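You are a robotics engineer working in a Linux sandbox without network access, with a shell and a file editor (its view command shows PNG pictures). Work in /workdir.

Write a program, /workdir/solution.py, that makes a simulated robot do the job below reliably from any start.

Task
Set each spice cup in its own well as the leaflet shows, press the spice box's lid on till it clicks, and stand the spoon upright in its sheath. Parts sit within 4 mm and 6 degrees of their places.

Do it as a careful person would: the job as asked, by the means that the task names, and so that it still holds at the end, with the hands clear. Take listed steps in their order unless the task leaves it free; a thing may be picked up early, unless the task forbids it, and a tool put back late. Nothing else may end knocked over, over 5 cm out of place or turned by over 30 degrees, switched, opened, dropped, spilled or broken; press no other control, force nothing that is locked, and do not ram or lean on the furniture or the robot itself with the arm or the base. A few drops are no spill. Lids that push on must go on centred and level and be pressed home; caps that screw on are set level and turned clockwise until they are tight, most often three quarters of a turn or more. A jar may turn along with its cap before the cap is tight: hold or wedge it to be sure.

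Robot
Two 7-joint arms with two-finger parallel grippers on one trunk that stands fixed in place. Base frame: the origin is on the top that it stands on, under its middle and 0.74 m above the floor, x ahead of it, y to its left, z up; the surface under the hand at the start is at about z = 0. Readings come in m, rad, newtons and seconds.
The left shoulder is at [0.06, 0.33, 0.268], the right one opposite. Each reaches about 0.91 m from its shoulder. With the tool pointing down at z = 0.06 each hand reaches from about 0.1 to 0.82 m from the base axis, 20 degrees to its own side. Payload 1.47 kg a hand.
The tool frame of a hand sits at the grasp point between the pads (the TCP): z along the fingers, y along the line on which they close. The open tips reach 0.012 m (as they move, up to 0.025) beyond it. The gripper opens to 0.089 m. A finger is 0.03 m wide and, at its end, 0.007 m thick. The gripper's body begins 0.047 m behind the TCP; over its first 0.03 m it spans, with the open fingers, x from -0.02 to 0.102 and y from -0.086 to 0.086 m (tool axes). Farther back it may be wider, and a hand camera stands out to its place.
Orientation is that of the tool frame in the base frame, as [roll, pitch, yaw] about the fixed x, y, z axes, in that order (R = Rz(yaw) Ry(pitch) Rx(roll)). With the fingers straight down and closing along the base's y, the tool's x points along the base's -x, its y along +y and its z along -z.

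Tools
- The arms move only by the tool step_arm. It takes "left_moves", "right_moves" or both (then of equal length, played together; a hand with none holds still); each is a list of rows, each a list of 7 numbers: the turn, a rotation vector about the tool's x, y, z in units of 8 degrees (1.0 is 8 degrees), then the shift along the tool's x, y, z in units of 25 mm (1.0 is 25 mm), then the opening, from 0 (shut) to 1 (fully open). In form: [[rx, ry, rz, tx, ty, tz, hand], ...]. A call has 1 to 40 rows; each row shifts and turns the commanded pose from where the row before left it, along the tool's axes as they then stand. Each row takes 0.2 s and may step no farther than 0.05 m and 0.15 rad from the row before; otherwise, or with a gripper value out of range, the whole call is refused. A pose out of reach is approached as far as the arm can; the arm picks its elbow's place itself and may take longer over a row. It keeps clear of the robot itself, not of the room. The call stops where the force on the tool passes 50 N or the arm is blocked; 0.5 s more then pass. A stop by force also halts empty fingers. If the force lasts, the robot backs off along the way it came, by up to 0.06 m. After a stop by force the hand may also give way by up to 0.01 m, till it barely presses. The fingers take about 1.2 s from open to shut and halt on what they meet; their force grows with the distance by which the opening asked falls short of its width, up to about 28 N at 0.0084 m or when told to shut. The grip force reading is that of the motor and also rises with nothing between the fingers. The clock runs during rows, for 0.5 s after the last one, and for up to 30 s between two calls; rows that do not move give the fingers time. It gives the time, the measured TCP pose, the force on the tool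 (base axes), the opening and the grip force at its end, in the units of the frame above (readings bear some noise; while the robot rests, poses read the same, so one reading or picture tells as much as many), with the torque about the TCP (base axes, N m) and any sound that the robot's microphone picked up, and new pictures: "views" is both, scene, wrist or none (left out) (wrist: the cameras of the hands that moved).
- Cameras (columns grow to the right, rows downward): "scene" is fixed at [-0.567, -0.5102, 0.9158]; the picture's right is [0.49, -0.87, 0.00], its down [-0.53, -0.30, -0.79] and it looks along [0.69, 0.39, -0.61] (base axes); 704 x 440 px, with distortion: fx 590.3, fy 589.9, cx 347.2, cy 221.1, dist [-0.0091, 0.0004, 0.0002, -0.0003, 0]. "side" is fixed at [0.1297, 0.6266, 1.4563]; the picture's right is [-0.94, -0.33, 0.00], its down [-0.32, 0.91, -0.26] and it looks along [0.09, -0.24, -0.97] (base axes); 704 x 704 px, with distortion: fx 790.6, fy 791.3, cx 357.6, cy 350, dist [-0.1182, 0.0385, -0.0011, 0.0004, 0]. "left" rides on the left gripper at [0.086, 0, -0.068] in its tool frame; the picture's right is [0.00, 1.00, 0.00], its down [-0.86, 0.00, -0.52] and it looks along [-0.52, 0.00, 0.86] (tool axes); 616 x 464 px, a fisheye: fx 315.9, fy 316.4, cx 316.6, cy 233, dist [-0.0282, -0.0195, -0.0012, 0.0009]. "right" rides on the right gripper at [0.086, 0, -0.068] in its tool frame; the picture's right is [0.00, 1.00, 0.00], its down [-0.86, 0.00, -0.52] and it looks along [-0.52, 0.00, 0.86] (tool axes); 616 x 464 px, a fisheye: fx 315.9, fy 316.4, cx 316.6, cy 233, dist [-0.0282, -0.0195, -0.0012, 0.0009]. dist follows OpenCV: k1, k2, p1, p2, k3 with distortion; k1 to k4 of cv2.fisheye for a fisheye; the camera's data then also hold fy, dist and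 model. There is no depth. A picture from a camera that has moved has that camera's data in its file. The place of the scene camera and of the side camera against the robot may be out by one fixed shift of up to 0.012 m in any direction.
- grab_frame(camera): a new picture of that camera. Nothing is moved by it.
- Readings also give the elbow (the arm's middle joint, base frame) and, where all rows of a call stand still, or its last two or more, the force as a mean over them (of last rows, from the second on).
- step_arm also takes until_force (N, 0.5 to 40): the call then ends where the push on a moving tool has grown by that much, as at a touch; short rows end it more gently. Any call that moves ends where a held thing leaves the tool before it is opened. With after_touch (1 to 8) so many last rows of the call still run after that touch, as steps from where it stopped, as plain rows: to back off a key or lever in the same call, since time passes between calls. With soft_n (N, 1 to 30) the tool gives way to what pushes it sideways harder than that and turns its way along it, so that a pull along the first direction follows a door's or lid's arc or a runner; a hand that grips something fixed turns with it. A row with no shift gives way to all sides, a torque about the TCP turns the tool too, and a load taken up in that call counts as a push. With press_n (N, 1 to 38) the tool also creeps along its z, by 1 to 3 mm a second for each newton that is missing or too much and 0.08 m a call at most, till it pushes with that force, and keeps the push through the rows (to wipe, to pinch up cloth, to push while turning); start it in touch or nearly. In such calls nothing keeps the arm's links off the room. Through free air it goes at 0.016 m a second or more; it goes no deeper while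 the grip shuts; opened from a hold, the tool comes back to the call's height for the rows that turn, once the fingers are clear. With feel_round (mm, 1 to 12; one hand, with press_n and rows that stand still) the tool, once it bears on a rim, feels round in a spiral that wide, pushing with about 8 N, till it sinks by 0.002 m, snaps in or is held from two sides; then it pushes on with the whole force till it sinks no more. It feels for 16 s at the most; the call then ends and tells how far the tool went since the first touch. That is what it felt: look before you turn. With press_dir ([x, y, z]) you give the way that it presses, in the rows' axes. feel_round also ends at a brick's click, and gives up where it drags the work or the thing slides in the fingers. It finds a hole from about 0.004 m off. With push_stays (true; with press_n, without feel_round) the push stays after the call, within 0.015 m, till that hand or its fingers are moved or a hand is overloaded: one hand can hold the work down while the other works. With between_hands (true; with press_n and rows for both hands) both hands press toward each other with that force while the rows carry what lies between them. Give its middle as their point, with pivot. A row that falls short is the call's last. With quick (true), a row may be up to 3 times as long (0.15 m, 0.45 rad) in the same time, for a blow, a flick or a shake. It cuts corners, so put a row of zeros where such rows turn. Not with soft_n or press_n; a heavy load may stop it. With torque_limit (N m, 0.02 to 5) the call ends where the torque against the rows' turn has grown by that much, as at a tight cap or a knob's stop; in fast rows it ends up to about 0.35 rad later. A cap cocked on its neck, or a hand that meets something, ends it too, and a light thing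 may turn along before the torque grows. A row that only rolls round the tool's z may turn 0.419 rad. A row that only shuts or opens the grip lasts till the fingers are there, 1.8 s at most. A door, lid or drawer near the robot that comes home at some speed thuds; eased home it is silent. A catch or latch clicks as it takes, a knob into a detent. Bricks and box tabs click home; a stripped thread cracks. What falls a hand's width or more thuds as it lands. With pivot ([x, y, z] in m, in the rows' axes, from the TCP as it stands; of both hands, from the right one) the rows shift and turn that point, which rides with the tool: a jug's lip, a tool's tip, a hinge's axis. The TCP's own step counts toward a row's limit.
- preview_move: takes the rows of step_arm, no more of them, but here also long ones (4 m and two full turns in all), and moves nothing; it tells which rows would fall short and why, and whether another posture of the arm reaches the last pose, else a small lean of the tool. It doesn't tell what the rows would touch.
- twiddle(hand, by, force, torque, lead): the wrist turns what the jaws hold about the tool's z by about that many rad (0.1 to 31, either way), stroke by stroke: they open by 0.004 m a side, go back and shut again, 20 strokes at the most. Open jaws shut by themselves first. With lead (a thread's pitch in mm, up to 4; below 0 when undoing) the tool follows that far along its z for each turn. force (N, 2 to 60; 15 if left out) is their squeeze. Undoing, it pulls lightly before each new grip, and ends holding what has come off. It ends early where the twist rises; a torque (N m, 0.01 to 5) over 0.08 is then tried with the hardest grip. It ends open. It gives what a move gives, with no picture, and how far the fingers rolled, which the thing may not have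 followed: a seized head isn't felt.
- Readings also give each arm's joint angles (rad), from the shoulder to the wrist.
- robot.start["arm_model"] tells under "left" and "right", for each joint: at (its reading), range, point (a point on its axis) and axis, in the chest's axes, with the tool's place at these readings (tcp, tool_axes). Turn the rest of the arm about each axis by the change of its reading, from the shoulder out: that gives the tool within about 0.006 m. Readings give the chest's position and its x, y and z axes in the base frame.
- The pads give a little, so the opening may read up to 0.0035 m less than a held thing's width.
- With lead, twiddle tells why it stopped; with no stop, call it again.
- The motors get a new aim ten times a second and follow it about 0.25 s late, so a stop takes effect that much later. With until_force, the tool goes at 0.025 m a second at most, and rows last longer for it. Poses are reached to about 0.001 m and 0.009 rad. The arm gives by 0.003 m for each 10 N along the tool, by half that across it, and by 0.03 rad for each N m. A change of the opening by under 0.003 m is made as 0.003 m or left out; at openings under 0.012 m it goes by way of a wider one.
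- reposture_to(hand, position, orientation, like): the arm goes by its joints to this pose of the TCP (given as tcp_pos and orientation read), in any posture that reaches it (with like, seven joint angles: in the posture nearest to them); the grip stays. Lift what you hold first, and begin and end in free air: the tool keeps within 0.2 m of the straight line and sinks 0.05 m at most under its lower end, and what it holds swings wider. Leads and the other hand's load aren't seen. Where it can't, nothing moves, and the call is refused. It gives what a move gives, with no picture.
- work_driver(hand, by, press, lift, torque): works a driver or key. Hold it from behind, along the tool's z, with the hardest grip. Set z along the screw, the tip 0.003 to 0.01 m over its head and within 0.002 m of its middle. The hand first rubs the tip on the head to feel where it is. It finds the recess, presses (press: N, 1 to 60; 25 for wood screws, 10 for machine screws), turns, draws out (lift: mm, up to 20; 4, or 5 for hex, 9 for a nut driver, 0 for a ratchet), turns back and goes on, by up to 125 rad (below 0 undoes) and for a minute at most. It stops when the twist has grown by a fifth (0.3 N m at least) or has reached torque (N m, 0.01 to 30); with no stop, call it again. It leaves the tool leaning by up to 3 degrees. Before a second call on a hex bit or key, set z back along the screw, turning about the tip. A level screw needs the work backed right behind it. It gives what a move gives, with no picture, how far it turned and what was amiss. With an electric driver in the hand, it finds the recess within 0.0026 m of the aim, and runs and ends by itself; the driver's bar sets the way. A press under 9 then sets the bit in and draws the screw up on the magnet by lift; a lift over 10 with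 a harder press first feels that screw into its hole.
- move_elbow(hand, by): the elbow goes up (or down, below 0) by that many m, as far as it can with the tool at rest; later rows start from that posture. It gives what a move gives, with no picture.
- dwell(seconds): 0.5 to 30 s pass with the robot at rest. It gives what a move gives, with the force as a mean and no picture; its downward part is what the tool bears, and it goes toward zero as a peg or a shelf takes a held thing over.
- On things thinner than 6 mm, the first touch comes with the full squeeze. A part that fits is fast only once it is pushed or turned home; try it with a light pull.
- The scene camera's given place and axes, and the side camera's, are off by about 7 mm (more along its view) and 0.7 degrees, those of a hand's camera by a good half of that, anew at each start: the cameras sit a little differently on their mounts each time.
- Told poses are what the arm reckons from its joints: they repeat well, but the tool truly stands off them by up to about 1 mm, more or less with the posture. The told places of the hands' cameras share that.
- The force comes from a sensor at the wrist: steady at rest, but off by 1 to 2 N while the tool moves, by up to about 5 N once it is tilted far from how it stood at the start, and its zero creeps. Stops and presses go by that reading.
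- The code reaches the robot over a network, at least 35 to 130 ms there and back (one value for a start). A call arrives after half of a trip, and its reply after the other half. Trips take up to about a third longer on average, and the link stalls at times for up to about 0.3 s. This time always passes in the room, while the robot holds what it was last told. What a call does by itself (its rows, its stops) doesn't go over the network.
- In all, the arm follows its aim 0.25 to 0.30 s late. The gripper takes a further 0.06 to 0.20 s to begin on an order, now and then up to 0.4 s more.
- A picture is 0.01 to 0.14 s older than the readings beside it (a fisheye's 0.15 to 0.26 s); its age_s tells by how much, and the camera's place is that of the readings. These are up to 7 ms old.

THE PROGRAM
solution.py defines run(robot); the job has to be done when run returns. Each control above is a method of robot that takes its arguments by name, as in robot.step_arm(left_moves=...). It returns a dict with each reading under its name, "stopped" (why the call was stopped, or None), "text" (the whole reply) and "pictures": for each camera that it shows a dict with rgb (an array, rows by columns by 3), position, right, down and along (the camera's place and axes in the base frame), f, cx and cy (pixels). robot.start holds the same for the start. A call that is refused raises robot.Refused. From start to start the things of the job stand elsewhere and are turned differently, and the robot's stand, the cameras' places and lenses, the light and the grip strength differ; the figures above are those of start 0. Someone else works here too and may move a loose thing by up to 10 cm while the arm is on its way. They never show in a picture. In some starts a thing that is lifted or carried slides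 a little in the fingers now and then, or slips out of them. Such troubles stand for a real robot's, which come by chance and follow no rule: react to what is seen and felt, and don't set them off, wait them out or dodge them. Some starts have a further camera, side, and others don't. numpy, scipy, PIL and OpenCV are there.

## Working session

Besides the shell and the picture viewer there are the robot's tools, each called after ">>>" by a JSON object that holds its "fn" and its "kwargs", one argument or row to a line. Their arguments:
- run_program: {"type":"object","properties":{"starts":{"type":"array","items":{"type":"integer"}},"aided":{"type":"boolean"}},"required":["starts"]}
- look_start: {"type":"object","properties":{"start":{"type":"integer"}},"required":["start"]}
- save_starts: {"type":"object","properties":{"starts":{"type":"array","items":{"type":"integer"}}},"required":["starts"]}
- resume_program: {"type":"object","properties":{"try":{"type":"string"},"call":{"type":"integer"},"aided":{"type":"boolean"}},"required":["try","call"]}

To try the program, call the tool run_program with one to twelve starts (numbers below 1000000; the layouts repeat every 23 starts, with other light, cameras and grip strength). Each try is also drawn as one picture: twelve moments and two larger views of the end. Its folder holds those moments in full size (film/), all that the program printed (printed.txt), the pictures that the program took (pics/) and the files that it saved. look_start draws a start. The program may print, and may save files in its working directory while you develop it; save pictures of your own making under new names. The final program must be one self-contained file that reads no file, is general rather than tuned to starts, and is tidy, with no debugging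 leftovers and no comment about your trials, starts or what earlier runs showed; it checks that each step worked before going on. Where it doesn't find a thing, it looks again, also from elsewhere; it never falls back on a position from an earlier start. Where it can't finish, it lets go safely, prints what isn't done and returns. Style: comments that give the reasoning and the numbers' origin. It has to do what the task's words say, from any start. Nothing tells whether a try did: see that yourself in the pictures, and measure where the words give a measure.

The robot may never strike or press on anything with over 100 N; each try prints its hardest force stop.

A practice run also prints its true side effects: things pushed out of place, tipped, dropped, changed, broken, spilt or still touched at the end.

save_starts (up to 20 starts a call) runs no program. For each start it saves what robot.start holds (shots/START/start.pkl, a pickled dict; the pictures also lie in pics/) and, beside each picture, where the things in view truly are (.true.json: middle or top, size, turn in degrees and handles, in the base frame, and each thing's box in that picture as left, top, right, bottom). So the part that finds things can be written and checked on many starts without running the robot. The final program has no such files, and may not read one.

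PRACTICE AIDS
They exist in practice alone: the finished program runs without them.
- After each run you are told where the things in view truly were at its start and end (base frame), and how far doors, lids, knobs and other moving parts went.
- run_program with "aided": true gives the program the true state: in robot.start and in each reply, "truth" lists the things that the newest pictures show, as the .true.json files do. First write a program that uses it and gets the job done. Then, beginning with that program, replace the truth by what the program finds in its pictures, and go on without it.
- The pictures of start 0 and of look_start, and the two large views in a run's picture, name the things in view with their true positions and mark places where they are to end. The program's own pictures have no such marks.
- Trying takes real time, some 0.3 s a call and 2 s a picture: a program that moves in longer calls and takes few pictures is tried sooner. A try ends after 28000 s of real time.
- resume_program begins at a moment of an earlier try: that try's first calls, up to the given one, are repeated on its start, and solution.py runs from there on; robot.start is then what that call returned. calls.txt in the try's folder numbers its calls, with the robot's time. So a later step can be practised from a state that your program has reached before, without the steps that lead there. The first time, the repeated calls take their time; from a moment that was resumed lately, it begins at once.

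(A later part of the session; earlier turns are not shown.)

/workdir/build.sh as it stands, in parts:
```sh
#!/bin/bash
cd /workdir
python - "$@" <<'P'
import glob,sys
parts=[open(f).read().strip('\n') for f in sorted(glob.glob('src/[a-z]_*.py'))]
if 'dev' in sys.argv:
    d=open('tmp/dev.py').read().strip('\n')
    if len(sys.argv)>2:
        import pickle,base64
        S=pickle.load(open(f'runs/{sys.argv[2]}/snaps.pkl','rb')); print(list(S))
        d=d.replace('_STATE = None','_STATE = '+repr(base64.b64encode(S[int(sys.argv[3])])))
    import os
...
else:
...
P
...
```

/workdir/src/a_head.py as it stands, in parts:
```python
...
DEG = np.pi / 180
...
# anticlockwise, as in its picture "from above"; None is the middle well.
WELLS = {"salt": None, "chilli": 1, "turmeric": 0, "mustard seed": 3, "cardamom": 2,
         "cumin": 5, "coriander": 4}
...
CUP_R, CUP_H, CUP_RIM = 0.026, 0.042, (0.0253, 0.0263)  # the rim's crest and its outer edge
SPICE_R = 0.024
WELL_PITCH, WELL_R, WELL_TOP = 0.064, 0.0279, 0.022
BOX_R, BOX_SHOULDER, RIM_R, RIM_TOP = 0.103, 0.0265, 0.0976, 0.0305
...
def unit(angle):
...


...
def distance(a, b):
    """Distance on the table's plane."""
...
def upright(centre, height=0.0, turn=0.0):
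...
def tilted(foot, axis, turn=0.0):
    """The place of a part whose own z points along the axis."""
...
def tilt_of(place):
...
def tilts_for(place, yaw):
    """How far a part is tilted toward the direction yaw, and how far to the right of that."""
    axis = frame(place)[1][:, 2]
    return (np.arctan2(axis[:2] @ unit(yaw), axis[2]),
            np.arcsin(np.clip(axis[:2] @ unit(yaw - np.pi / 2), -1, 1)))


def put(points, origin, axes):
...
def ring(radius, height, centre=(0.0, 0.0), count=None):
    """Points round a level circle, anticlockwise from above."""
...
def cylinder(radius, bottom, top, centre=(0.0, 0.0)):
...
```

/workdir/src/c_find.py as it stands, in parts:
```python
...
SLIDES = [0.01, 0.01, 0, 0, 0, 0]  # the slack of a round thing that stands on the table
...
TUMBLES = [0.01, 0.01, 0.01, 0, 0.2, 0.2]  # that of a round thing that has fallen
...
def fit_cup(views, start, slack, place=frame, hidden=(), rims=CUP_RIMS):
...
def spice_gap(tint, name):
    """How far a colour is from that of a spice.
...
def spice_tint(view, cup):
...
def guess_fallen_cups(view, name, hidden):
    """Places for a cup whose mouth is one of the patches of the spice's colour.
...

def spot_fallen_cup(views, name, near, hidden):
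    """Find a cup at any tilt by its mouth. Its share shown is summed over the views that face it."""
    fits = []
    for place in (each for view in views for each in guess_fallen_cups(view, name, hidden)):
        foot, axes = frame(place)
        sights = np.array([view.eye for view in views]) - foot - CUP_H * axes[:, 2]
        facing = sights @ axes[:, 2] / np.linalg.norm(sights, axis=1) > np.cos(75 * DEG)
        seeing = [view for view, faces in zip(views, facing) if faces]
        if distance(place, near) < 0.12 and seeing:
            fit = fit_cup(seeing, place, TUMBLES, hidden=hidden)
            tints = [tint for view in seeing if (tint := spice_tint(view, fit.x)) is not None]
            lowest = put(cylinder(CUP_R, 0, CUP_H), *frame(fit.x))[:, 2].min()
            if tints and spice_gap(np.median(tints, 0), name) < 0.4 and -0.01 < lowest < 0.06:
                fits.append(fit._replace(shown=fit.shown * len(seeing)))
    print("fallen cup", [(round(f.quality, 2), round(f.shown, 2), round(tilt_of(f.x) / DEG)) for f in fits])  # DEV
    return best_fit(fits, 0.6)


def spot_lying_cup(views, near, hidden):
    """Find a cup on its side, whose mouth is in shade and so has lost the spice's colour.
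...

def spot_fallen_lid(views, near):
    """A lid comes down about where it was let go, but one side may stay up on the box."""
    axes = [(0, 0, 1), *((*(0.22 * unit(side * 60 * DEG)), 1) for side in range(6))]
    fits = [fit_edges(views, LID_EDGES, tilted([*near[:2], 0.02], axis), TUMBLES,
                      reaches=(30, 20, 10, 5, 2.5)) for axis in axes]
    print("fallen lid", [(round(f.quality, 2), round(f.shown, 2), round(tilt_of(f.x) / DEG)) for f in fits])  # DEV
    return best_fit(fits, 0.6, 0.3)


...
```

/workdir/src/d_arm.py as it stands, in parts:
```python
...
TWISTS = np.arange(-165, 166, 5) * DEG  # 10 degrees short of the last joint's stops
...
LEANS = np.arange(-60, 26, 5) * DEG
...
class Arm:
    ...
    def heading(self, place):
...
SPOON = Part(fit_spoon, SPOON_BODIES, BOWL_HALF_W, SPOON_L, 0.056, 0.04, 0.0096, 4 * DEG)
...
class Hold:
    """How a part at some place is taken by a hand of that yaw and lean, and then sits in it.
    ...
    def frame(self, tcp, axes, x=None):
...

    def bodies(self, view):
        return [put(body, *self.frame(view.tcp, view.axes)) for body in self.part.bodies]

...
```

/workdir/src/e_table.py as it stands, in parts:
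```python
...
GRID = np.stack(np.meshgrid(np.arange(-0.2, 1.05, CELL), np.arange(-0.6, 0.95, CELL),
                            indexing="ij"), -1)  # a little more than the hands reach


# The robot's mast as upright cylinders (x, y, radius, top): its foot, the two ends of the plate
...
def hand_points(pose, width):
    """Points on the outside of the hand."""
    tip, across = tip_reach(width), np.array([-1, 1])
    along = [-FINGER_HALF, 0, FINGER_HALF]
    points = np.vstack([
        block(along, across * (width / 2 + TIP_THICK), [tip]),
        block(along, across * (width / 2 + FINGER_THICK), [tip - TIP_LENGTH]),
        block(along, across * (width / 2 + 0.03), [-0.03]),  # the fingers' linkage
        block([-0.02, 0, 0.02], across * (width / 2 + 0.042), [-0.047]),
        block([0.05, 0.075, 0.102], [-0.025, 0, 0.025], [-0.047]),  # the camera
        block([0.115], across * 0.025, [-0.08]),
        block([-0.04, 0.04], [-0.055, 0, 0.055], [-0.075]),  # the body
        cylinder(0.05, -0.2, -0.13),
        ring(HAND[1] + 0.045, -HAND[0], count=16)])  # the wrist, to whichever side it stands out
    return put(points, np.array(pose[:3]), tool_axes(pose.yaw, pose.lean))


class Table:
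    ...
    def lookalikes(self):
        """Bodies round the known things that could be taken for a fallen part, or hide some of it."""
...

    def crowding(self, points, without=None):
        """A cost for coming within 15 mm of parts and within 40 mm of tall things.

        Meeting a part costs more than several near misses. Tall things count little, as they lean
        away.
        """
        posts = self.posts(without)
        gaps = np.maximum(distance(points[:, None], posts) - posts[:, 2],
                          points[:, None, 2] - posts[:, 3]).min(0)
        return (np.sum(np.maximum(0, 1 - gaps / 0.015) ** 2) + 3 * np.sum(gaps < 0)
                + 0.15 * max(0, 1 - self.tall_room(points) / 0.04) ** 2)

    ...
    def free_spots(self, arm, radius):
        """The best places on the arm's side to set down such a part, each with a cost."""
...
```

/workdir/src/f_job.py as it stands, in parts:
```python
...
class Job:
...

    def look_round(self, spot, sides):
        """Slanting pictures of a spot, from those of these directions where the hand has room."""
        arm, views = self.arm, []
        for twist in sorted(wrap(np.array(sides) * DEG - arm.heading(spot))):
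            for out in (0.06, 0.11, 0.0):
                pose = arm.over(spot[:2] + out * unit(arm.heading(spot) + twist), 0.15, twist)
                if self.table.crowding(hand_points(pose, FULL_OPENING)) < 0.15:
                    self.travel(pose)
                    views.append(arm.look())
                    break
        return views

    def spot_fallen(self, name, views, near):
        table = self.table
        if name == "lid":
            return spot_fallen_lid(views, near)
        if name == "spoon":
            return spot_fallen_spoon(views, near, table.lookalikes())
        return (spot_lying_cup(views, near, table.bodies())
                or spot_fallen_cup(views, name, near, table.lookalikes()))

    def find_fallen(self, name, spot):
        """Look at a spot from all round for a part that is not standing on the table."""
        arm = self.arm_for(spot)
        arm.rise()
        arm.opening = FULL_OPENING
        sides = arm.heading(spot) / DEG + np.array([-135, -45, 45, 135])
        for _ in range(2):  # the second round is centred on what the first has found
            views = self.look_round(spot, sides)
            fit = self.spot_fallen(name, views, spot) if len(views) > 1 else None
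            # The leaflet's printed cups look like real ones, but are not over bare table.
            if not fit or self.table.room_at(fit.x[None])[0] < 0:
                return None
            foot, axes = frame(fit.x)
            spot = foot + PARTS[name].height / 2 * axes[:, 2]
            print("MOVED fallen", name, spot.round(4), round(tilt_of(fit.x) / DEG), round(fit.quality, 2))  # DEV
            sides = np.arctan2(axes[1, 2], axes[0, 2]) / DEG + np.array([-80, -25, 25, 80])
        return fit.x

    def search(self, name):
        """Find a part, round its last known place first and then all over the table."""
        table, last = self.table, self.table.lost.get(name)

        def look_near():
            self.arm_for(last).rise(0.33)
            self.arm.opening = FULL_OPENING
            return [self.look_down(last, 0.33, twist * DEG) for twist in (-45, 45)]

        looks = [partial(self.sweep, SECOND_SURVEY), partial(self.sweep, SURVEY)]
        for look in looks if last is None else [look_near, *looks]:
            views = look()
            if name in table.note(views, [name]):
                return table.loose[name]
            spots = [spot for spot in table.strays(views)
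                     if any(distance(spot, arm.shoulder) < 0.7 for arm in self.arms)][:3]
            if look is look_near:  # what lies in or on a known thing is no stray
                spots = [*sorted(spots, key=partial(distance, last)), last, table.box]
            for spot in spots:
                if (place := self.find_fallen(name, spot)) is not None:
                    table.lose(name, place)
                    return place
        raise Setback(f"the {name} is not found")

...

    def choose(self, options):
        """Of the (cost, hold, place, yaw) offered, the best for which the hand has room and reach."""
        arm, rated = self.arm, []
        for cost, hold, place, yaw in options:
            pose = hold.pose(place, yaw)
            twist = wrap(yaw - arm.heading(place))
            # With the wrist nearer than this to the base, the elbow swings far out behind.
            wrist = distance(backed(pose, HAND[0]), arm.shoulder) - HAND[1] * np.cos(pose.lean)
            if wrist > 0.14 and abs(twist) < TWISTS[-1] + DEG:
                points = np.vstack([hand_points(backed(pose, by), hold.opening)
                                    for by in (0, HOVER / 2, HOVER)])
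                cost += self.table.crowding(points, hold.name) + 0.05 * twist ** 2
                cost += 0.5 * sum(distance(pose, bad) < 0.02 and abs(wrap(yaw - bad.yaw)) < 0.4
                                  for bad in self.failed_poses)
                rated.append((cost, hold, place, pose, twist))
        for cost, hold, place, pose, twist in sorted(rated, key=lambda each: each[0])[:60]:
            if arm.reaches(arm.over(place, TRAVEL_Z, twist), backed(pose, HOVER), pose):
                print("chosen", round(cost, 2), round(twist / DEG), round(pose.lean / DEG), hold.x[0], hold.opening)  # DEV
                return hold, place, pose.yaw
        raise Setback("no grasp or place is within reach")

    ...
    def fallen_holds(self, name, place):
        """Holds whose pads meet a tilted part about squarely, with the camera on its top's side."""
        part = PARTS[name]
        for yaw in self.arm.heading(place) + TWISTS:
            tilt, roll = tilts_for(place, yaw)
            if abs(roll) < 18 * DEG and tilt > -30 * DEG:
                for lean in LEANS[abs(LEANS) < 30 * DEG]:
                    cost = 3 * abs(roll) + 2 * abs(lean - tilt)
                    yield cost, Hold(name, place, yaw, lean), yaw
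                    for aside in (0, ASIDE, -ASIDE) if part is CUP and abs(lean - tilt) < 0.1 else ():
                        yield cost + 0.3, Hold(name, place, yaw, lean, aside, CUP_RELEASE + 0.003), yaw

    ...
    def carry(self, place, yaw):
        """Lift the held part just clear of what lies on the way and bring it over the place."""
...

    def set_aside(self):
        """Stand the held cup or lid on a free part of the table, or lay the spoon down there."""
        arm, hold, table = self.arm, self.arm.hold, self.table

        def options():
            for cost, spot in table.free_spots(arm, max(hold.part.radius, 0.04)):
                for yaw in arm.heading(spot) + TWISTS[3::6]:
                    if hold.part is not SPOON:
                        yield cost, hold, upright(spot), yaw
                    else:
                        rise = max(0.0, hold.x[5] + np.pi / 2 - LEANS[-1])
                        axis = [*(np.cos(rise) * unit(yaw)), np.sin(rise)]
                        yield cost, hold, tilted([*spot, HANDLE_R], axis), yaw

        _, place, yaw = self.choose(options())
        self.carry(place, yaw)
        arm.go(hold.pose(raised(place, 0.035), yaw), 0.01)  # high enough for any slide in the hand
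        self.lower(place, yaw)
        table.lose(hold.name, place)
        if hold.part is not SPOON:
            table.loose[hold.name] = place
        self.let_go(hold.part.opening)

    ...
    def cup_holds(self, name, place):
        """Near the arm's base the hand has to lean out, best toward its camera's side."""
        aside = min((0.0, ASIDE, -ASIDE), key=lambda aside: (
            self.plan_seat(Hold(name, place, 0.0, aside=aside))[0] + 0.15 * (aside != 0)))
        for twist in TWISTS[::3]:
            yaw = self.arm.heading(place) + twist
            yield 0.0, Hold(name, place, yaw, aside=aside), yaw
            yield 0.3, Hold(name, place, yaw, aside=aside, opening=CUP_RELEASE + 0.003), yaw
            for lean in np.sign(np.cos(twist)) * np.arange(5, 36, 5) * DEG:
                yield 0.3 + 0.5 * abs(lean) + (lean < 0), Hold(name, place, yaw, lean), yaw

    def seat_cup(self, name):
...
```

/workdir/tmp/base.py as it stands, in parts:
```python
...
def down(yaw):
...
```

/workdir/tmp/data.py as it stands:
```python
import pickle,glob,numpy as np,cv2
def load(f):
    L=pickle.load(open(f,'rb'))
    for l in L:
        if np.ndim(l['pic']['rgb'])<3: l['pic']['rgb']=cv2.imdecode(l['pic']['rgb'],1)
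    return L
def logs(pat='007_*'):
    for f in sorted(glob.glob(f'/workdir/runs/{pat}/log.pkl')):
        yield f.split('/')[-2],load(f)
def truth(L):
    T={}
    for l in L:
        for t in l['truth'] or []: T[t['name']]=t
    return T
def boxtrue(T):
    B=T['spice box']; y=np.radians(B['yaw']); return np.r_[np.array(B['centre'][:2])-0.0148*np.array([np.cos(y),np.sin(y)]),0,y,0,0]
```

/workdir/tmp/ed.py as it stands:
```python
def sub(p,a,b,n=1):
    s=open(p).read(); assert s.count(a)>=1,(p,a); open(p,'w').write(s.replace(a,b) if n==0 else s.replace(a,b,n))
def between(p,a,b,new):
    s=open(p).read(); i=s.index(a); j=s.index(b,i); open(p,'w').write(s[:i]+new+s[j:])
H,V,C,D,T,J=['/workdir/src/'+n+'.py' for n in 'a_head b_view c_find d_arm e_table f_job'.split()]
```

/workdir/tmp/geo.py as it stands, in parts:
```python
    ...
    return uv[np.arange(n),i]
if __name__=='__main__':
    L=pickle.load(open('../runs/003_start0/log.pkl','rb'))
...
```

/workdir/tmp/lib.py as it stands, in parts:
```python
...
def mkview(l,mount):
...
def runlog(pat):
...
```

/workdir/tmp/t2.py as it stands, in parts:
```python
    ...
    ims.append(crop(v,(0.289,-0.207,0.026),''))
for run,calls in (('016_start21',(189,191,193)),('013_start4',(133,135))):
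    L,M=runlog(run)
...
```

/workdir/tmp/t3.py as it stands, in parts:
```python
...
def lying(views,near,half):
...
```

View /workdir/tmp/a.png

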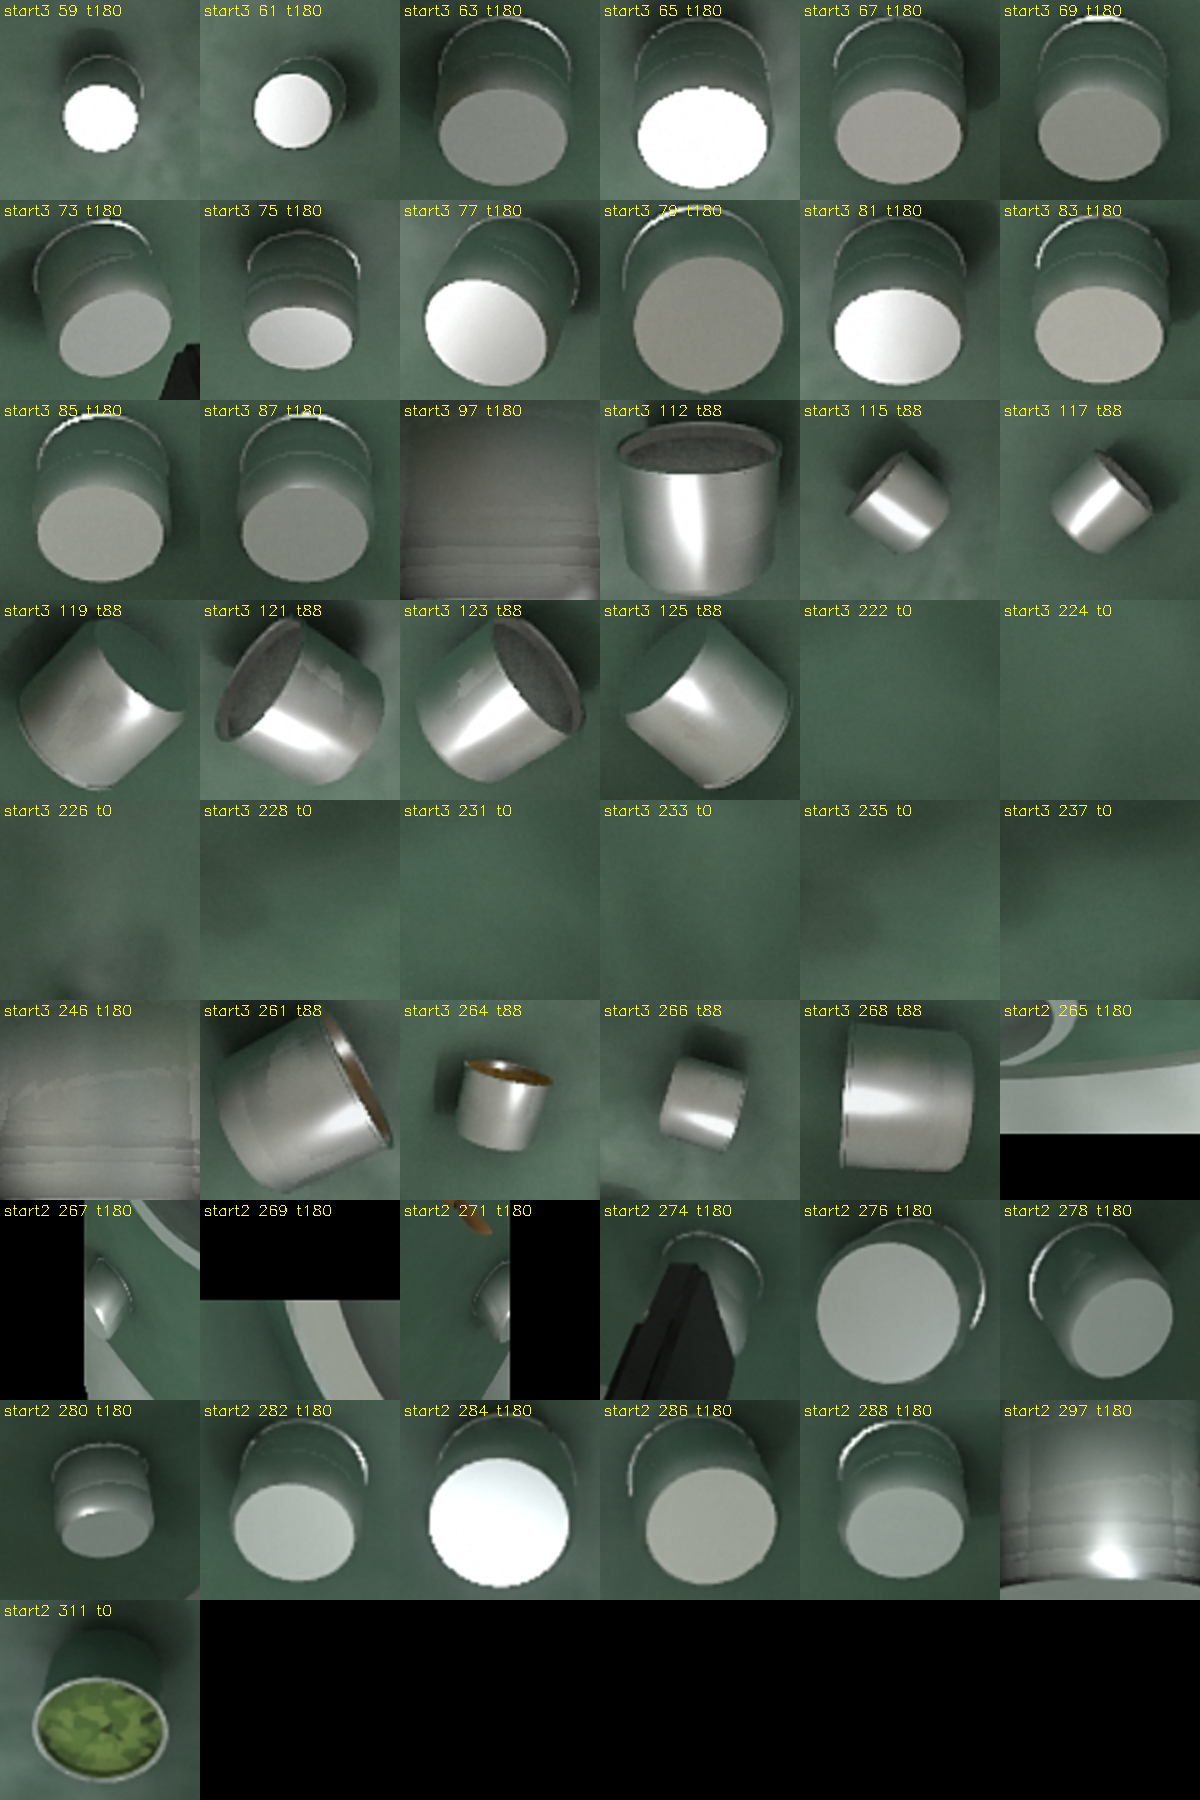

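```bash
cd /workdir && awk -F'[][]' '$2>=289 && $2<=311' runs/020_start2/out.txt | cut -c1-175 | sed 's/seat_cup.fetch.//'; cd tmp; python - <<'E'
from data import *
L=pickle.load(open(f'/workdir/runs/020_start2/log.pkl','rb')); last=None
for l in L:
    t=[t['centre'] for t in l['truth'] or [] if t['name']=='spoon stand']
    if t and t!=last: print(l['call'],t); last=t
E
```

```text
[289]    approach/rise/go l t=572.3 p=[0.7201, 0.5208, 0.1703] w=0.0889 F=[-0.1, 0.9, -0.4] J=[-0.1, 0.9, -0.4, 0.9, 0.3, 1.4, 1.5]  
[290]    approach/travel/go l t=576.0 p=[0.7342, 0.4704, 0.17] w=0.0889 F=[0.5, 0.5, -0.7] J=[-0.2, 0.9, -0.1, 0.9, 0.1, 1.4, -0.0]  
[291] chosen 2.84 -165 25 0.0 0.07
[292]    approach/travel/go l t=581.6 p=[0.7326, 0.4693, 0.1702] w=0.0699 F=[-0.1, 0.6, -0.5] J=[-0.4, 0.9, 0.4, 0.9, -0.3, 1.4, -2.8]  
[293]    approach/go l t=583.2 p=[0.703, 0.445, 0.1379] w=0.0699 F=[0.2, 0.8, -0.6] J=[-0.4, 0.5, 0.3, 1.8, -0.5, 0.5, -2.4]  
[294]    take/go l t=584.7 p=[0.7265, 0.4555, 0.0856] w=0.0699 F=[0.1, 0.8, -0.1] J=[-0.4, 0.7, 0.2, 1.7, -0.6, 0.4, -2.4]  
[295]    take/feel l t=588.9 p=[0.7461, 0.4652, 0.0378] w=0.0699 F=[0.0, 0.9, -0.4] J=[-0.3, 0.8, 0.2, 1.6, -0.6, 0.4, -2.4]  
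[296]    take/grip l t=590.9 p=[0.7459, 0.4653, 0.0372] w=0.0504 F=[-0.2, 0.9, -0.2] J=[-0.3, 0.8, 0.2, 1.6, -0.6, 0.4, -2.4]  
[297]    take/look l t=591.8 p=[0.7459, 0.4653, 0.0373] w=0.0504 F=[0.1, 0.7, -0.4] J=[-0.3, 0.8, 0.2, 1.6, -0.6, 0.4, -2.4]  
[298] chosen 0.11 0 -60 -0.00013040304883961217 0.07
[299]    set_aside/carry/lift/go l t=594.5 p=[0.7453, 0.4655, 0.1286] w=0.0504 F=[0.0, 0.7, -0.9] J=[-0.4, 0.6, 0.3, 1.6, -0.5, 0.6, -2.5]  
[300]    set_aside/carry/go l t=600.1 p=[0.632, 0.4773, 0.1472] w=0.0504 F=[-0.4, 0.8, -0.8] J=[-0.2, 1.0, -0.2, 0.8, 0.1, 1.8, -0.0]  
[301]    set_aside/carry/go l t=603.4 p=[0.6314, 0.478, 0.1469] w=0.0504 F=[-0.1, 1.1, -0.7] J=[-0.6, 0.5, 0.4, 2.4, 0.1, -0.8, -0.2]  
[302]    set_aside/go l t=605.8 p=[0.6332, 0.478, 0.065] w=0.0504 F=[-0.3, 1.1, -0.8] J=[-0.5, 0.7, 0.3, 2.3, 0.1, -1.0, -0.3]  
[303]    set_aside/lower/feel l t=607.6 p=[0.6319, 0.4784, 0.0553] w=0.0504 F=[-0.3, 0.6, -0.9] J=[-0.5, 0.8, 0.3, 2.3, 0.1, -1.0, -0.3] stopped in row 6 (left 
[303] high 25.1
[304]    set_aside/let_go/grip l t=608.8 p=[0.632, 0.4785, 0.0555] w=0.0705 F=[-0.3, 0.8, -0.2] J=[-0.5, 0.8, 0.3, 2.3, 0.1, -1.0, -0.3]  
[305]    set_aside/let_go/go l t=611.3 p=[0.5916, 0.4678, 0.0797] w=0.0705 F=[-0.3, 1.0, -0.4] J=[-0.6, 0.6, 0.3, 2.5, 0.1, -1.0, -0.2]  
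[306]    approach/rise/go l t=612.8 p=[0.5403, 0.4544, 0.1097] w=0.0705 F=[-0.2, 1.0, -0.4] J=[-0.6, 0.5, 0.4, 2.7, 0.1, -1.1, -0.2]  
[307]    approach/rise/go l t=615.2 p=[0.5406, 0.4544, 0.1701] w=0.0705 F=[0.0, 0.5, -0.2] J=[-0.4, 0.2, 0.1, 2.0, -0.0, 1.0, 0.0]  
[308]    approach/travel/go l t=616.5 p=[0.6397, 0.4804, 0.1698] w=0.0705 F=[0.1, 0.4, -0.3] J=[-0.3, 0.5, 0.1, 1.6, -0.1, 1.1, 0.0]  
[309] chosen 0.0 0 0 -0.0075 0.07
[310]    approach/go l t=617.7 p=[0.6482, 0.482, 0.157] w=0.0705 F=[0.0, 0.5, -0.6] J=[-0.3, 0.5, 0.1, 1.5, -0.1, 1.1, 0.0]  
[311]    look l t=618.6 p=[0.6479, 0.4819, 0.1569] w=0.0705 F=[0.1, 0.7, -0.5] J=[-0.3, 0.5, 0.1, 1.5, -0.1, 1.1, 0.0]  
[311] MOVED cardamom
14 [[0.479, 0.428, 0.014]]
311 [[0.463, 0.424, 0.014]]
```

```bash
cd /workdir && PYTHONPATH=tmp python - <<'E'
from ed import *
between(C,'def spot_fallen_cup','def spot_fallen_lid','''def fit_mouths(views, name, near, hidden):
    """Fits of a cup at any tilt whose mouth is lit."""
    for place in (each for view in views for each in guess_fallen_cups(view, name, hidden)):
        foot, axes = frame(place)
        sights = np.array([view.eye for view in views]) - foot - CUP_H * axes[:, 2]
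        facing = sights @ axes[:, 2] / np.linalg.norm(sights, axis=1) > np.cos(75 * DEG)
        seeing = [view for view, faces in zip(views, facing) if faces]
        if distance(place, near) < 0.12 and seeing:
            fit = fit_cup(seeing, place, TUMBLES, hidden=hidden)
            tints = [tint for view in seeing if (tint := spice_tint(view, fit.x)) is not None]
            lowest = put(cylinder(CUP_R, 0, CUP_H), *frame(fit.x))[:, 2].min()
            if tints and spice_gap(np.median(tints, 0), name) < 0.4 and -0.01 < lowest < 0.06:
                yield fit


def fit_overturned(views, near, hidden):
    """Fits of a cup on its side, where shade takes the colour from its spice, or upside down.

    Its steel mirrors the table, and stands out only on top, where it mirrors the ceiling.
    """
    fit_outline = partial(fit_cover, views, hidden=hidden, layer="thing")
    fit = fit_outline([ring(CUP_FOOT_R, CUP_H)], [upright(near)], SLIDES)
    yield fit._replace(x=tilted([*fit.x[:2], CUP_H], [0, 0, -1]))

    arc = CUP_R * unit(np.linspace(40, 140, 7) * DEG) + [0, CUP_R]
    top_and_mouth = [np.array([[end * CUP_H / 2, *point] for end in (1, -1) for point in arc]),
                     ring(CUP_R, CUP_H / 2, (0, CUP_R))[:, [2, 0, 1]]]
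    for turn in np.arange(0, 360, 60) * DEG:
        fit = fit_outline(top_and_mouth, [upright(near, turn=turn)], [0.01, 0.01, 0, 0.4, 0, 0])
        axis = np.append(unit(fit.x[3]), 0)
        yield fit._replace(x=tilted(np.append(fit.x[:2], CUP_R) - CUP_H / 2 * axis, axis))


''')
sub(H,'SPICE_R = 0.024\n','CUP_FOOT_R, SPICE_R = 0.0225, 0.024\n')
E
cd tmp; cat > t4.py <<'E'
from lib import *
import sys
def rounds(run):
    L,M=runlog(run); cur=[]; T={}
    for c,l in L.items():
        for t in l['truth'] or []: T[t['name']]=t
        if 'look_round' in l['tag']:
            if cur and (len(cur)==4): yield cur,dict(T0); cur=[]
            cur.append((c,mkview(l,M[l['cam']]))); T0=dict(T)
        elif cur: yield cur,dict(T0); cur=[]
if __name__=='__main__':
  for run,name,firsts in (('020_start3','salt',(63,81,119,127)),('020_start3','turmeric',(268,277)),('020_start2','salt',(64,73)),('020_start2','cardamom',(274,282)),('020_start3','cardamom',(370,))):
    for cur,T in rounds(run):
        if not any(abs(cur[0][0]-f)<=1 for f in firsts): continue
        t=T[name+' cup']; V=[v for _,v in cur]; near=np.array(t['centre'])+[.006,.005,0]
        def show(f): return (round(float(f.quality),2),round(float(f.shown),2),round(tilt_of(f.x)/DEG),((put(np.array([0,0,.021]),*frame(f.x))-t['centre'])*1e3).round().astype(int).tolist())
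        O=list(fit_overturned(V,near,[]))
        print(run,name,cur[0][0],t['tilt'],'disc',show(O[0]),'lying',max(map(show,O[1:])),'mouth',max(map(show,fit_mouths(V,name,near,[])),default=None))
  L,M=runlog('013_start4'); V=[mkview(L[c],M[L[c]['cam']]) for c in (133,135,137)]; t=[t for t in L[133]['truth'] if t['name'].startswith('must')][0]; near=np.array(t['centre']); O=list(fit_overturned(V,near,[]))
  print(t['tilt'],'disc',show(O[0]),'lying',max(map(show,O[1:])),'mouth',max(map(show,fit_mouths(V,'mustard seed',near,[])),default=None))
E
python t4.py
```

```text
020_start3 salt 63 180 disc (0.88, 1.0, 180, [-1, 0, 0]) lying (0.6, 1.0, 90, [-1, 1, 5]) mouth (0.45, 1.0, 84, [-14, -31, -1])
020_start3 salt 81 180 disc (0.91, 1.0, 180, [-1, 1, 0]) lying (0.71, 1.0, 90, [-2, 3, 5]) mouth None
020_start3 salt 119 88 disc (0.42, 1.0, 180, [2, 1, -5]) lying (0.75, 1.0, 90, [-1, 0, 0]) mouth (0.38, 1.0, 66, [14, -1, 1])
020_start3 salt 127 88 disc (0.56, 1.0, 180, [-1, 0, -5]) lying (0.73, 1.0, 90, [-1, 1, 0]) mouth (0.32, 1.0, 4, [-1, 9, -2])
020_start3 turmeric 268 88 disc (0.48, 1.0, 180, [-2, 0, -5]) lying (0.78, 1.0, 90, [-1, 2, 0]) mouth None
020_start3 turmeric 277 88 disc (0.53, 1.0, 180, [-1, 1, -5]) lying (0.79, 1.0, 90, [-1, 1, 0]) mouth None
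020_start2 salt 64 88 disc (0.28, 1.0, 180, [-2, -7, -5]) lying (0.16, 1.0, 90, [-4, -22, 0]) mouth (0.46, 1.0, 76, [13, 3, 11])
020_start2 salt 73 88 disc (0.0, 1.0, 180, [-11, -68, -5]) lying (0.03, 1.0, 90, [6, -66, 0]) mouth (0.38, 1.0, 4, [1, 6, -13])
020_start2 cardamom 274 180 disc (0.87, 0.85, 180, [0, 0, 0]) lying (0.7, 0.83, 90, [0, -1, 5]) mouth None
020_start2 cardamom 282 180 disc (0.96, 1.0, 180, [0, 0, 0]) lying (0.71, 1.0, 90, [1, 1, 5]) mouth None
020_start3 cardamom 370 180 disc (0.89, 1.0, 180, [0, 0, 0]) lying (0.62, 1.0, 90, [1, -1, 5]) mouth None
53 disc (0.67, 1.0, 180, [-4, -12, -9]) lying (0.66, 1.0, 90, [-4, -14, -4]) mouth (0.96, 1.0, 53, [0, 0, -1])
```

```bash
cd /workdir && PYTHONPATH=tmp python - <<'E'
from ed import *
sub(H,'''    """How far a part is tilted toward the direction yaw, and how far to the right of that."""
    axis = frame(place)[1][:, 2]
    return (np.arctan2(axis[:2] @ unit(yaw), axis[2]),
''','''    """How far a part is tilted toward yaw (-90 to 270 degrees), and how far to the right of it."""
    axis = frame(place)[1][:, 2]
    return (np.pi / 2 - np.arctan2(axis[2], axis[:2] @ unit(yaw)),
''')
sub(C,'def spot_fallen_lid','''def spot_fallen_cup(views, name, near, lookalikes, known):
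    """The wrong kinds of fall may match by up to 0.7, but less well than the right one."""
    fits = [*fit_mouths(views, name, near, lookalikes), *fit_overturned(views, near, known)]
    print("fallen cup", [(round(f.quality, 2), round(f.shown, 2), round(tilt_of(f.x) / DEG)) for f in fits])  # DEV
    return max((fit for fit in fits if fit.quality > 0.62 and fit.shown > 0.4),
               key=lambda fit: fit.quality, default=None)


def spot_fallen_lid''')
sub(J,'''        return (spot_lying_cup(views, near, table.bodies())
                or spot_fallen_cup(views, name, near, table.lookalikes()))
''','''        return spot_fallen_cup(views, name, near, table.lookalikes(), table.bodies())
''')
sub(J,'np.array([-80, -25, 25, 80])','np.array([-120, -30, 30, 120])')
sub(J,'distance(spot, arm.shoulder) < 0.7','distance(spot, arm.shoulder) < 0.8')
sub(J,'if abs(roll) < 18 * DEG and tilt > -30 * DEG:','if abs(roll) < 18 * DEG and -30 * DEG < tilt < 190 * DEG:')
sub(D,'''    def bodies(self, view):''','''    def resting(self, spot, yaw):
        """A place in which the part can be left: upright if the hand can lean so far, else lying.

        A cup rights itself from 35 degrees. The spoon is laid as flat as the hand can.
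        """
        least, most = LEANS[[0, -1]] - self.x[5]
        if self.part is not SPOON and least < 35 * DEG:
            return upright(spot)
        tilt = np.clip(most if most > -least else least, -np.pi / 2, np.pi / 2)
        return tilted([*spot, self.part.width / 2], [*(np.sin(tilt) * unit(yaw)), np.cos(tilt)])

    def bodies(self, view):''')
between(J,'    def set_aside','        self.carry(place, yaw)','''    def set_aside(self):
        """Set the held part down on a free piece of the table, with room to spare for the hand."""
        arm, hold, table = self.arm, self.arm.hold, self.table
        _, place, yaw = self.choose(
            ((cost, hold, hold.resting(spot, yaw), yaw)
             for cost, spot in table.free_spots(arm, max(hold.part.radius, 0.04))
             for yaw in arm.heading(spot) + TWISTS[3::6]), margin=0.035)
''')
sub(J,'''        if hold.part is not SPOON:
            table.loose[hold.name] = place
''','''        if not tilt_of(place):
            table.loose[hold.name] = place
''')
sub(J,'def choose(self, options):','def choose(self, options, margin=MARGIN):')
sub(J,'self.table.crowding(points, hold.name) + 0.05','self.table.crowding(points, hold.name, margin) + 0.05')
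sub(T,'''    def crowding(self, points, without=None):
        """A cost for coming within 15 mm of parts and within 40 mm of tall things.
''','''    def crowding(self, points, without=None, margin=MARGIN):
        """A cost for coming within the margin of parts and within 40 mm of tall things.
''')
sub(T,'1 - gaps / 0.015','1 - gaps / margin')
sub(T,'''  # a little more than the hands reach

''','''  # a little more than the hands reach
MARGIN = 0.015  # the room that the hand likes to have from the things round it
''')
sub(T,'''        cylinder(0.05, -0.2, -0.13),
''','''        *(ring(0.05, back, count=16) for back in np.arange(-0.2, -0.09, 0.02)),
''')
sub(J,'''        """Near the arm's base the hand has to lean out, best toward its camera's side."""
''','''        """Near its base or at full stretch the hand has to lean, best toward its camera's side."""
''')
sub(J,'''            for lean in np.sign(np.cos(twist)) * np.arange(5, 36, 5) * DEG:
                yield 0.3 + 0.5 * abs(lean) + (lean < 0), Hold(name, place, yaw, lean), yaw
''','''            far = distance(place, self.arm.shoulder) > 0.5
            for lean in np.sign(np.cos(twist)) * (-1 if far else 1) * np.arange(5, 36, 5) * DEG:
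                yield 0.3 + 0.5 * abs(lean) + (lean < 0), Hold(name, place, yaw, lean), yaw
''')
E
DROP='{n:[(r.uniform(0,.5),r.uniform(-25,25),r.uniform(-25,25),0,0)] for n in ("salt","turmeric","cardamom")}' ./build.sh dev
```

```text
1758 solution.py
```

>>> {"fn": "run_program", "kwargs": {
  "starts": [1,3,5,7],
  "aided": true
}}

```text
start 1: the program ran to its end; ended at 782 s after 424 calls; force stops 0; side effects: none; picture: runs/021_start1/film.png
truly, at the start (base frame, m): spice box middle [0.381, 0.142, 0.02], turned -150.0 degrees; salt cup middle [0.72, 0.487, 0.021], turned 152.0 degrees; turmeric cup middle [0.158, 0.044, 0.021], turned -5.0 degrees; chilli cup middle [0.244, 0.322, 0.021], turned -137.0 degrees; cardamom cup middle [0.42, 0.373, 0.021], turned 173.0 degrees; mustard seed cup middle [0.145, 0.16, 0.021], turned 138.0 degrees; coriander cup middle [0.11, -0.194, 0.021], turned 172.0 degrees; cumin cup middle [0.206, 0.238, 0.021], turned -25.0 degrees; spice spoon middle [0.51, 0.496, 0.055], turned -98.0 degrees; spice box lid middle [0.598, 0.3, 0.027], turned -135.0 degrees; leaflet middle [0.593, -0.042, 0.133], turned -135.0 degrees; spoon stand middle [0.51, 0.496, 0.014], turned -98.0 degrees
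truly, at the end (base frame, m): spice box middle [0.381, 0.142, 0.02], turned -150.0 degrees; salt cup middle [0.393, 0.149, 0.025], turned 95.0 degrees; turmeric cup middle [0.338, 0.116, 0.025], turned 38.0 degrees; chilli cup middle [0.394, 0.085, 0.025], turned 144.0 degrees; cardamom cup middle [0.45, 0.117, 0.025], turned -26.0 degrees; mustard seed cup middle [0.448, 0.181, 0.025], turned -110.0 degrees; coriander cup middle [0.394, 0.213, 0.025], turned -169.0 degrees; cumin cup middle [0.339, 0.18, 0.025], turned -52.0 degrees; spice spoon middle [0.288, 0.088, 0.055], turned -150.0 degrees; spice box lid middle [0.393, 0.149, 0.049], turned -160.0 degrees; leaflet middle [0.593, -0.042, 0.133], turned -135.0 degrees
cpu 38  3 setbacks

start 3: the program ran to its end; ended at 943 s after 411 calls; force stops 0; side effects: none; picture: runs/021_start3/film.png
truly, at the start (base frame, m): spice box middle [0.391, 0.157, 0.02], turned -136.0 degrees; salt cup middle [0.661, 0.573, 0.021], turned -11.0 degrees; turmeric cup middle [0.16, -0.003, 0.021], turned 152.0 degrees; chilli cup middle [0.179, 0.094, 0.021], turned 69.0 degrees; cardamom cup middle [0.263, 0.268, 0.021], turned -120.0 degrees; mustard seed cup middle [0.247, -0.089, 0.021], turned 174.0 degrees; coriander cup middle [0.098, 0.149, 0.021], turned -41.0 degrees; cumin cup middle [0.301, -0.006, 0.021], turned -53.0 degrees; spice spoon middle [0.713, 0.437, 0.055], turned -164.0 degrees; spice box lid middle [0.598, 0.301, 0.027], turned -135.0 degrees; leaflet middle [0.653, 0.035, 0.133], turned -135.0 degrees
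truly, at the end (base frame, m): spice box middle [0.391, 0.157, 0.02], turned -136.0 degrees; salt cup middle [0.401, 0.166, 0.025], turned -117.0 degrees; turmeric cup middle [0.356, 0.122, 0.025], turned -132.0 degrees; chilli cup middle [0.416, 0.106, 0.025], turned 45.0 degrees; cardamom cup middle [0.171, 0.315, 0.026], turned -159.0 degrees; mustard seed cup middle [0.449, 0.211, 0.025], turned 176.0 degrees; coriander cup middle [0.098, 0.149, 0.021], turned -41.0 degrees; cumin cup middle [0.301, -0.006, 0.021], turned -53.0 degrees; spice spoon middle [0.713, 0.437, 0.055], turned -164.0 degrees; spice box lid middle [0.598, 0.301, 0.027], turned -135.0 degrees; second socket switch middle [0.316, -0.458, 0.407], turned to -7.0 degrees (shut -7.0, open 7.0)
truly, parts that move: second socket switch turns from -7 (shut) to 7 (open) degrees: -7 at the start, -7 to -7 on the way, -7 at the end
cpu 58 [408] Not done: setting the cardamom in its well; setting th 9 setbacks

start 5: the program ran to its end; ended at 751 s after 480 calls; force stops 0; side effects: none; picture: runs/021_start5/film.png
truly, at the start (base frame, m): spice box middle [0.419, 0.118, 0.02], turned -138.0 degrees; salt cup middle [0.527, 0.517, 0.021], turned 85.0 degrees; turmeric cup middle [0.203, 0.071, 0.021], turned -65.0 degrees; chilli cup middle [0.398, 0.373, 0.021], turned -124.0 degrees; cardamom cup middle [0.274, 0.458, 0.021], turned 152.0 degrees; mustard seed cup middle [0.327, -0.075, 0.021], turned -25.0 degrees; coriander cup middle [0.314, 0.261, 0.021], turned -140.0 degrees; cumin cup middle [0.233, 0.161, 0.021], turned -144.0 degrees; spice spoon middle [0.602, 0.48, 0.055], turned -116.0 degrees; spice box lid middle [0.716, 0.353, 0.027], turned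 128.0 degrees; leaflet middle [0.593, -0.042, 0.133], turned -135.0 degrees; spoon stand middle [0.602, 0.48, 0.014], turned -116.0 degrees
truly, at the end (base frame, m): spice box middle [0.419, 0.118, 0.02], turned -138.0 degrees; salt cup middle [0.43, 0.127, 0.025], turned -162.0 degrees; turmeric cup middle [0.382, 0.085, 0.025], turned 45.0 degrees; chilli cup middle [0.442, 0.065, 0.025], turned 140.0 degrees; cardamom cup middle [0.491, 0.109, 0.025], turned 103.0 degrees; mustard seed cup middle [0.478, 0.17, 0.025], turned -2.0 degrees; coriander cup middle [0.418, 0.191, 0.025], turned 158.0 degrees; cumin cup middle [0.369, 0.148, 0.025], turned -146.0 degrees; spice spoon middle [0.602, 0.48, 0.055], turned -116.0 degrees; spice box lid middle [0.789, 0.294, 0.027], turned 128.0 degrees; leaflet middle [0.593, -0.042, 0.133], turned -135.0 degrees
cpu 44 [477] Not done: pressing the lid on; standing the spoon in i 10 setbacks

start 7: the program ran to its end; ended at 649 s after 363 calls; force stops 0; side effects: none; picture: runs/021_start7/film.png
truly, at the start (base frame, m): spice box middle [0.406, 0.144, 0.02], turned 147.0 degrees; salt cup middle [0.446, 0.402, 0.021], turned 49.0 degrees; turmeric cup middle [0.065, -0.124, 0.021], turned 171.0 degrees; chilli cup middle [0.167, 0.261, 0.021], turned 25.0 degrees; cardamom cup middle [0.306, 0.387, 0.021], turned 6.0 degrees; mustard seed cup middle [0.274, 0.285, 0.021], turned -52.0 degrees; coriander cup middle [0.285, -0.012, 0.021], turned 8.0 degrees; cumin cup middle [0.128, 0.025, 0.021], turned -141.0 degrees; spice spoon middle [0.514, 0.544, 0.055], turned -148.0 degrees; spice box lid middle [0.598, 0.3, 0.027], turned -135.0 degrees; leaflet middle [0.586, -0.038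, 0.133], turned -134.0 degrees; spoon stand middle [0.514, 0.544, 0.014], turned -148.0 degrees
truly, at the end (base frame, m): spice box middle [0.406, 0.144, 0.02], turned 147.0 degrees; salt cup middle [0.418, 0.136, 0.025], turned 90.0 degrees; turmeric cup middle [0.364, 0.171, 0.025], turned -14.0 degrees; chilli cup middle [0.361, 0.107, 0.025], turned 106.0 degrees; cardamom cup middle [0.414, 0.073, 0.025], turned -113.0 degrees; mustard seed cup middle [0.472, 0.102, 0.025], turned 96.0 degrees; coriander cup middle [0.476, 0.165, 0.025], turned -22.0 degrees; cumin cup middle [0.421, 0.2, 0.025], turned -78.0 degrees; spice spoon middle [0.317, 0.201, 0.055], turned 147.0 degrees; spice box lid middle [0.418, 0.136, 0.05], turned -150.0 degrees; leaflet middle [0.586, -0.038, 0.133], turned -134.0 degrees
cpu 31  3 setbacks
```

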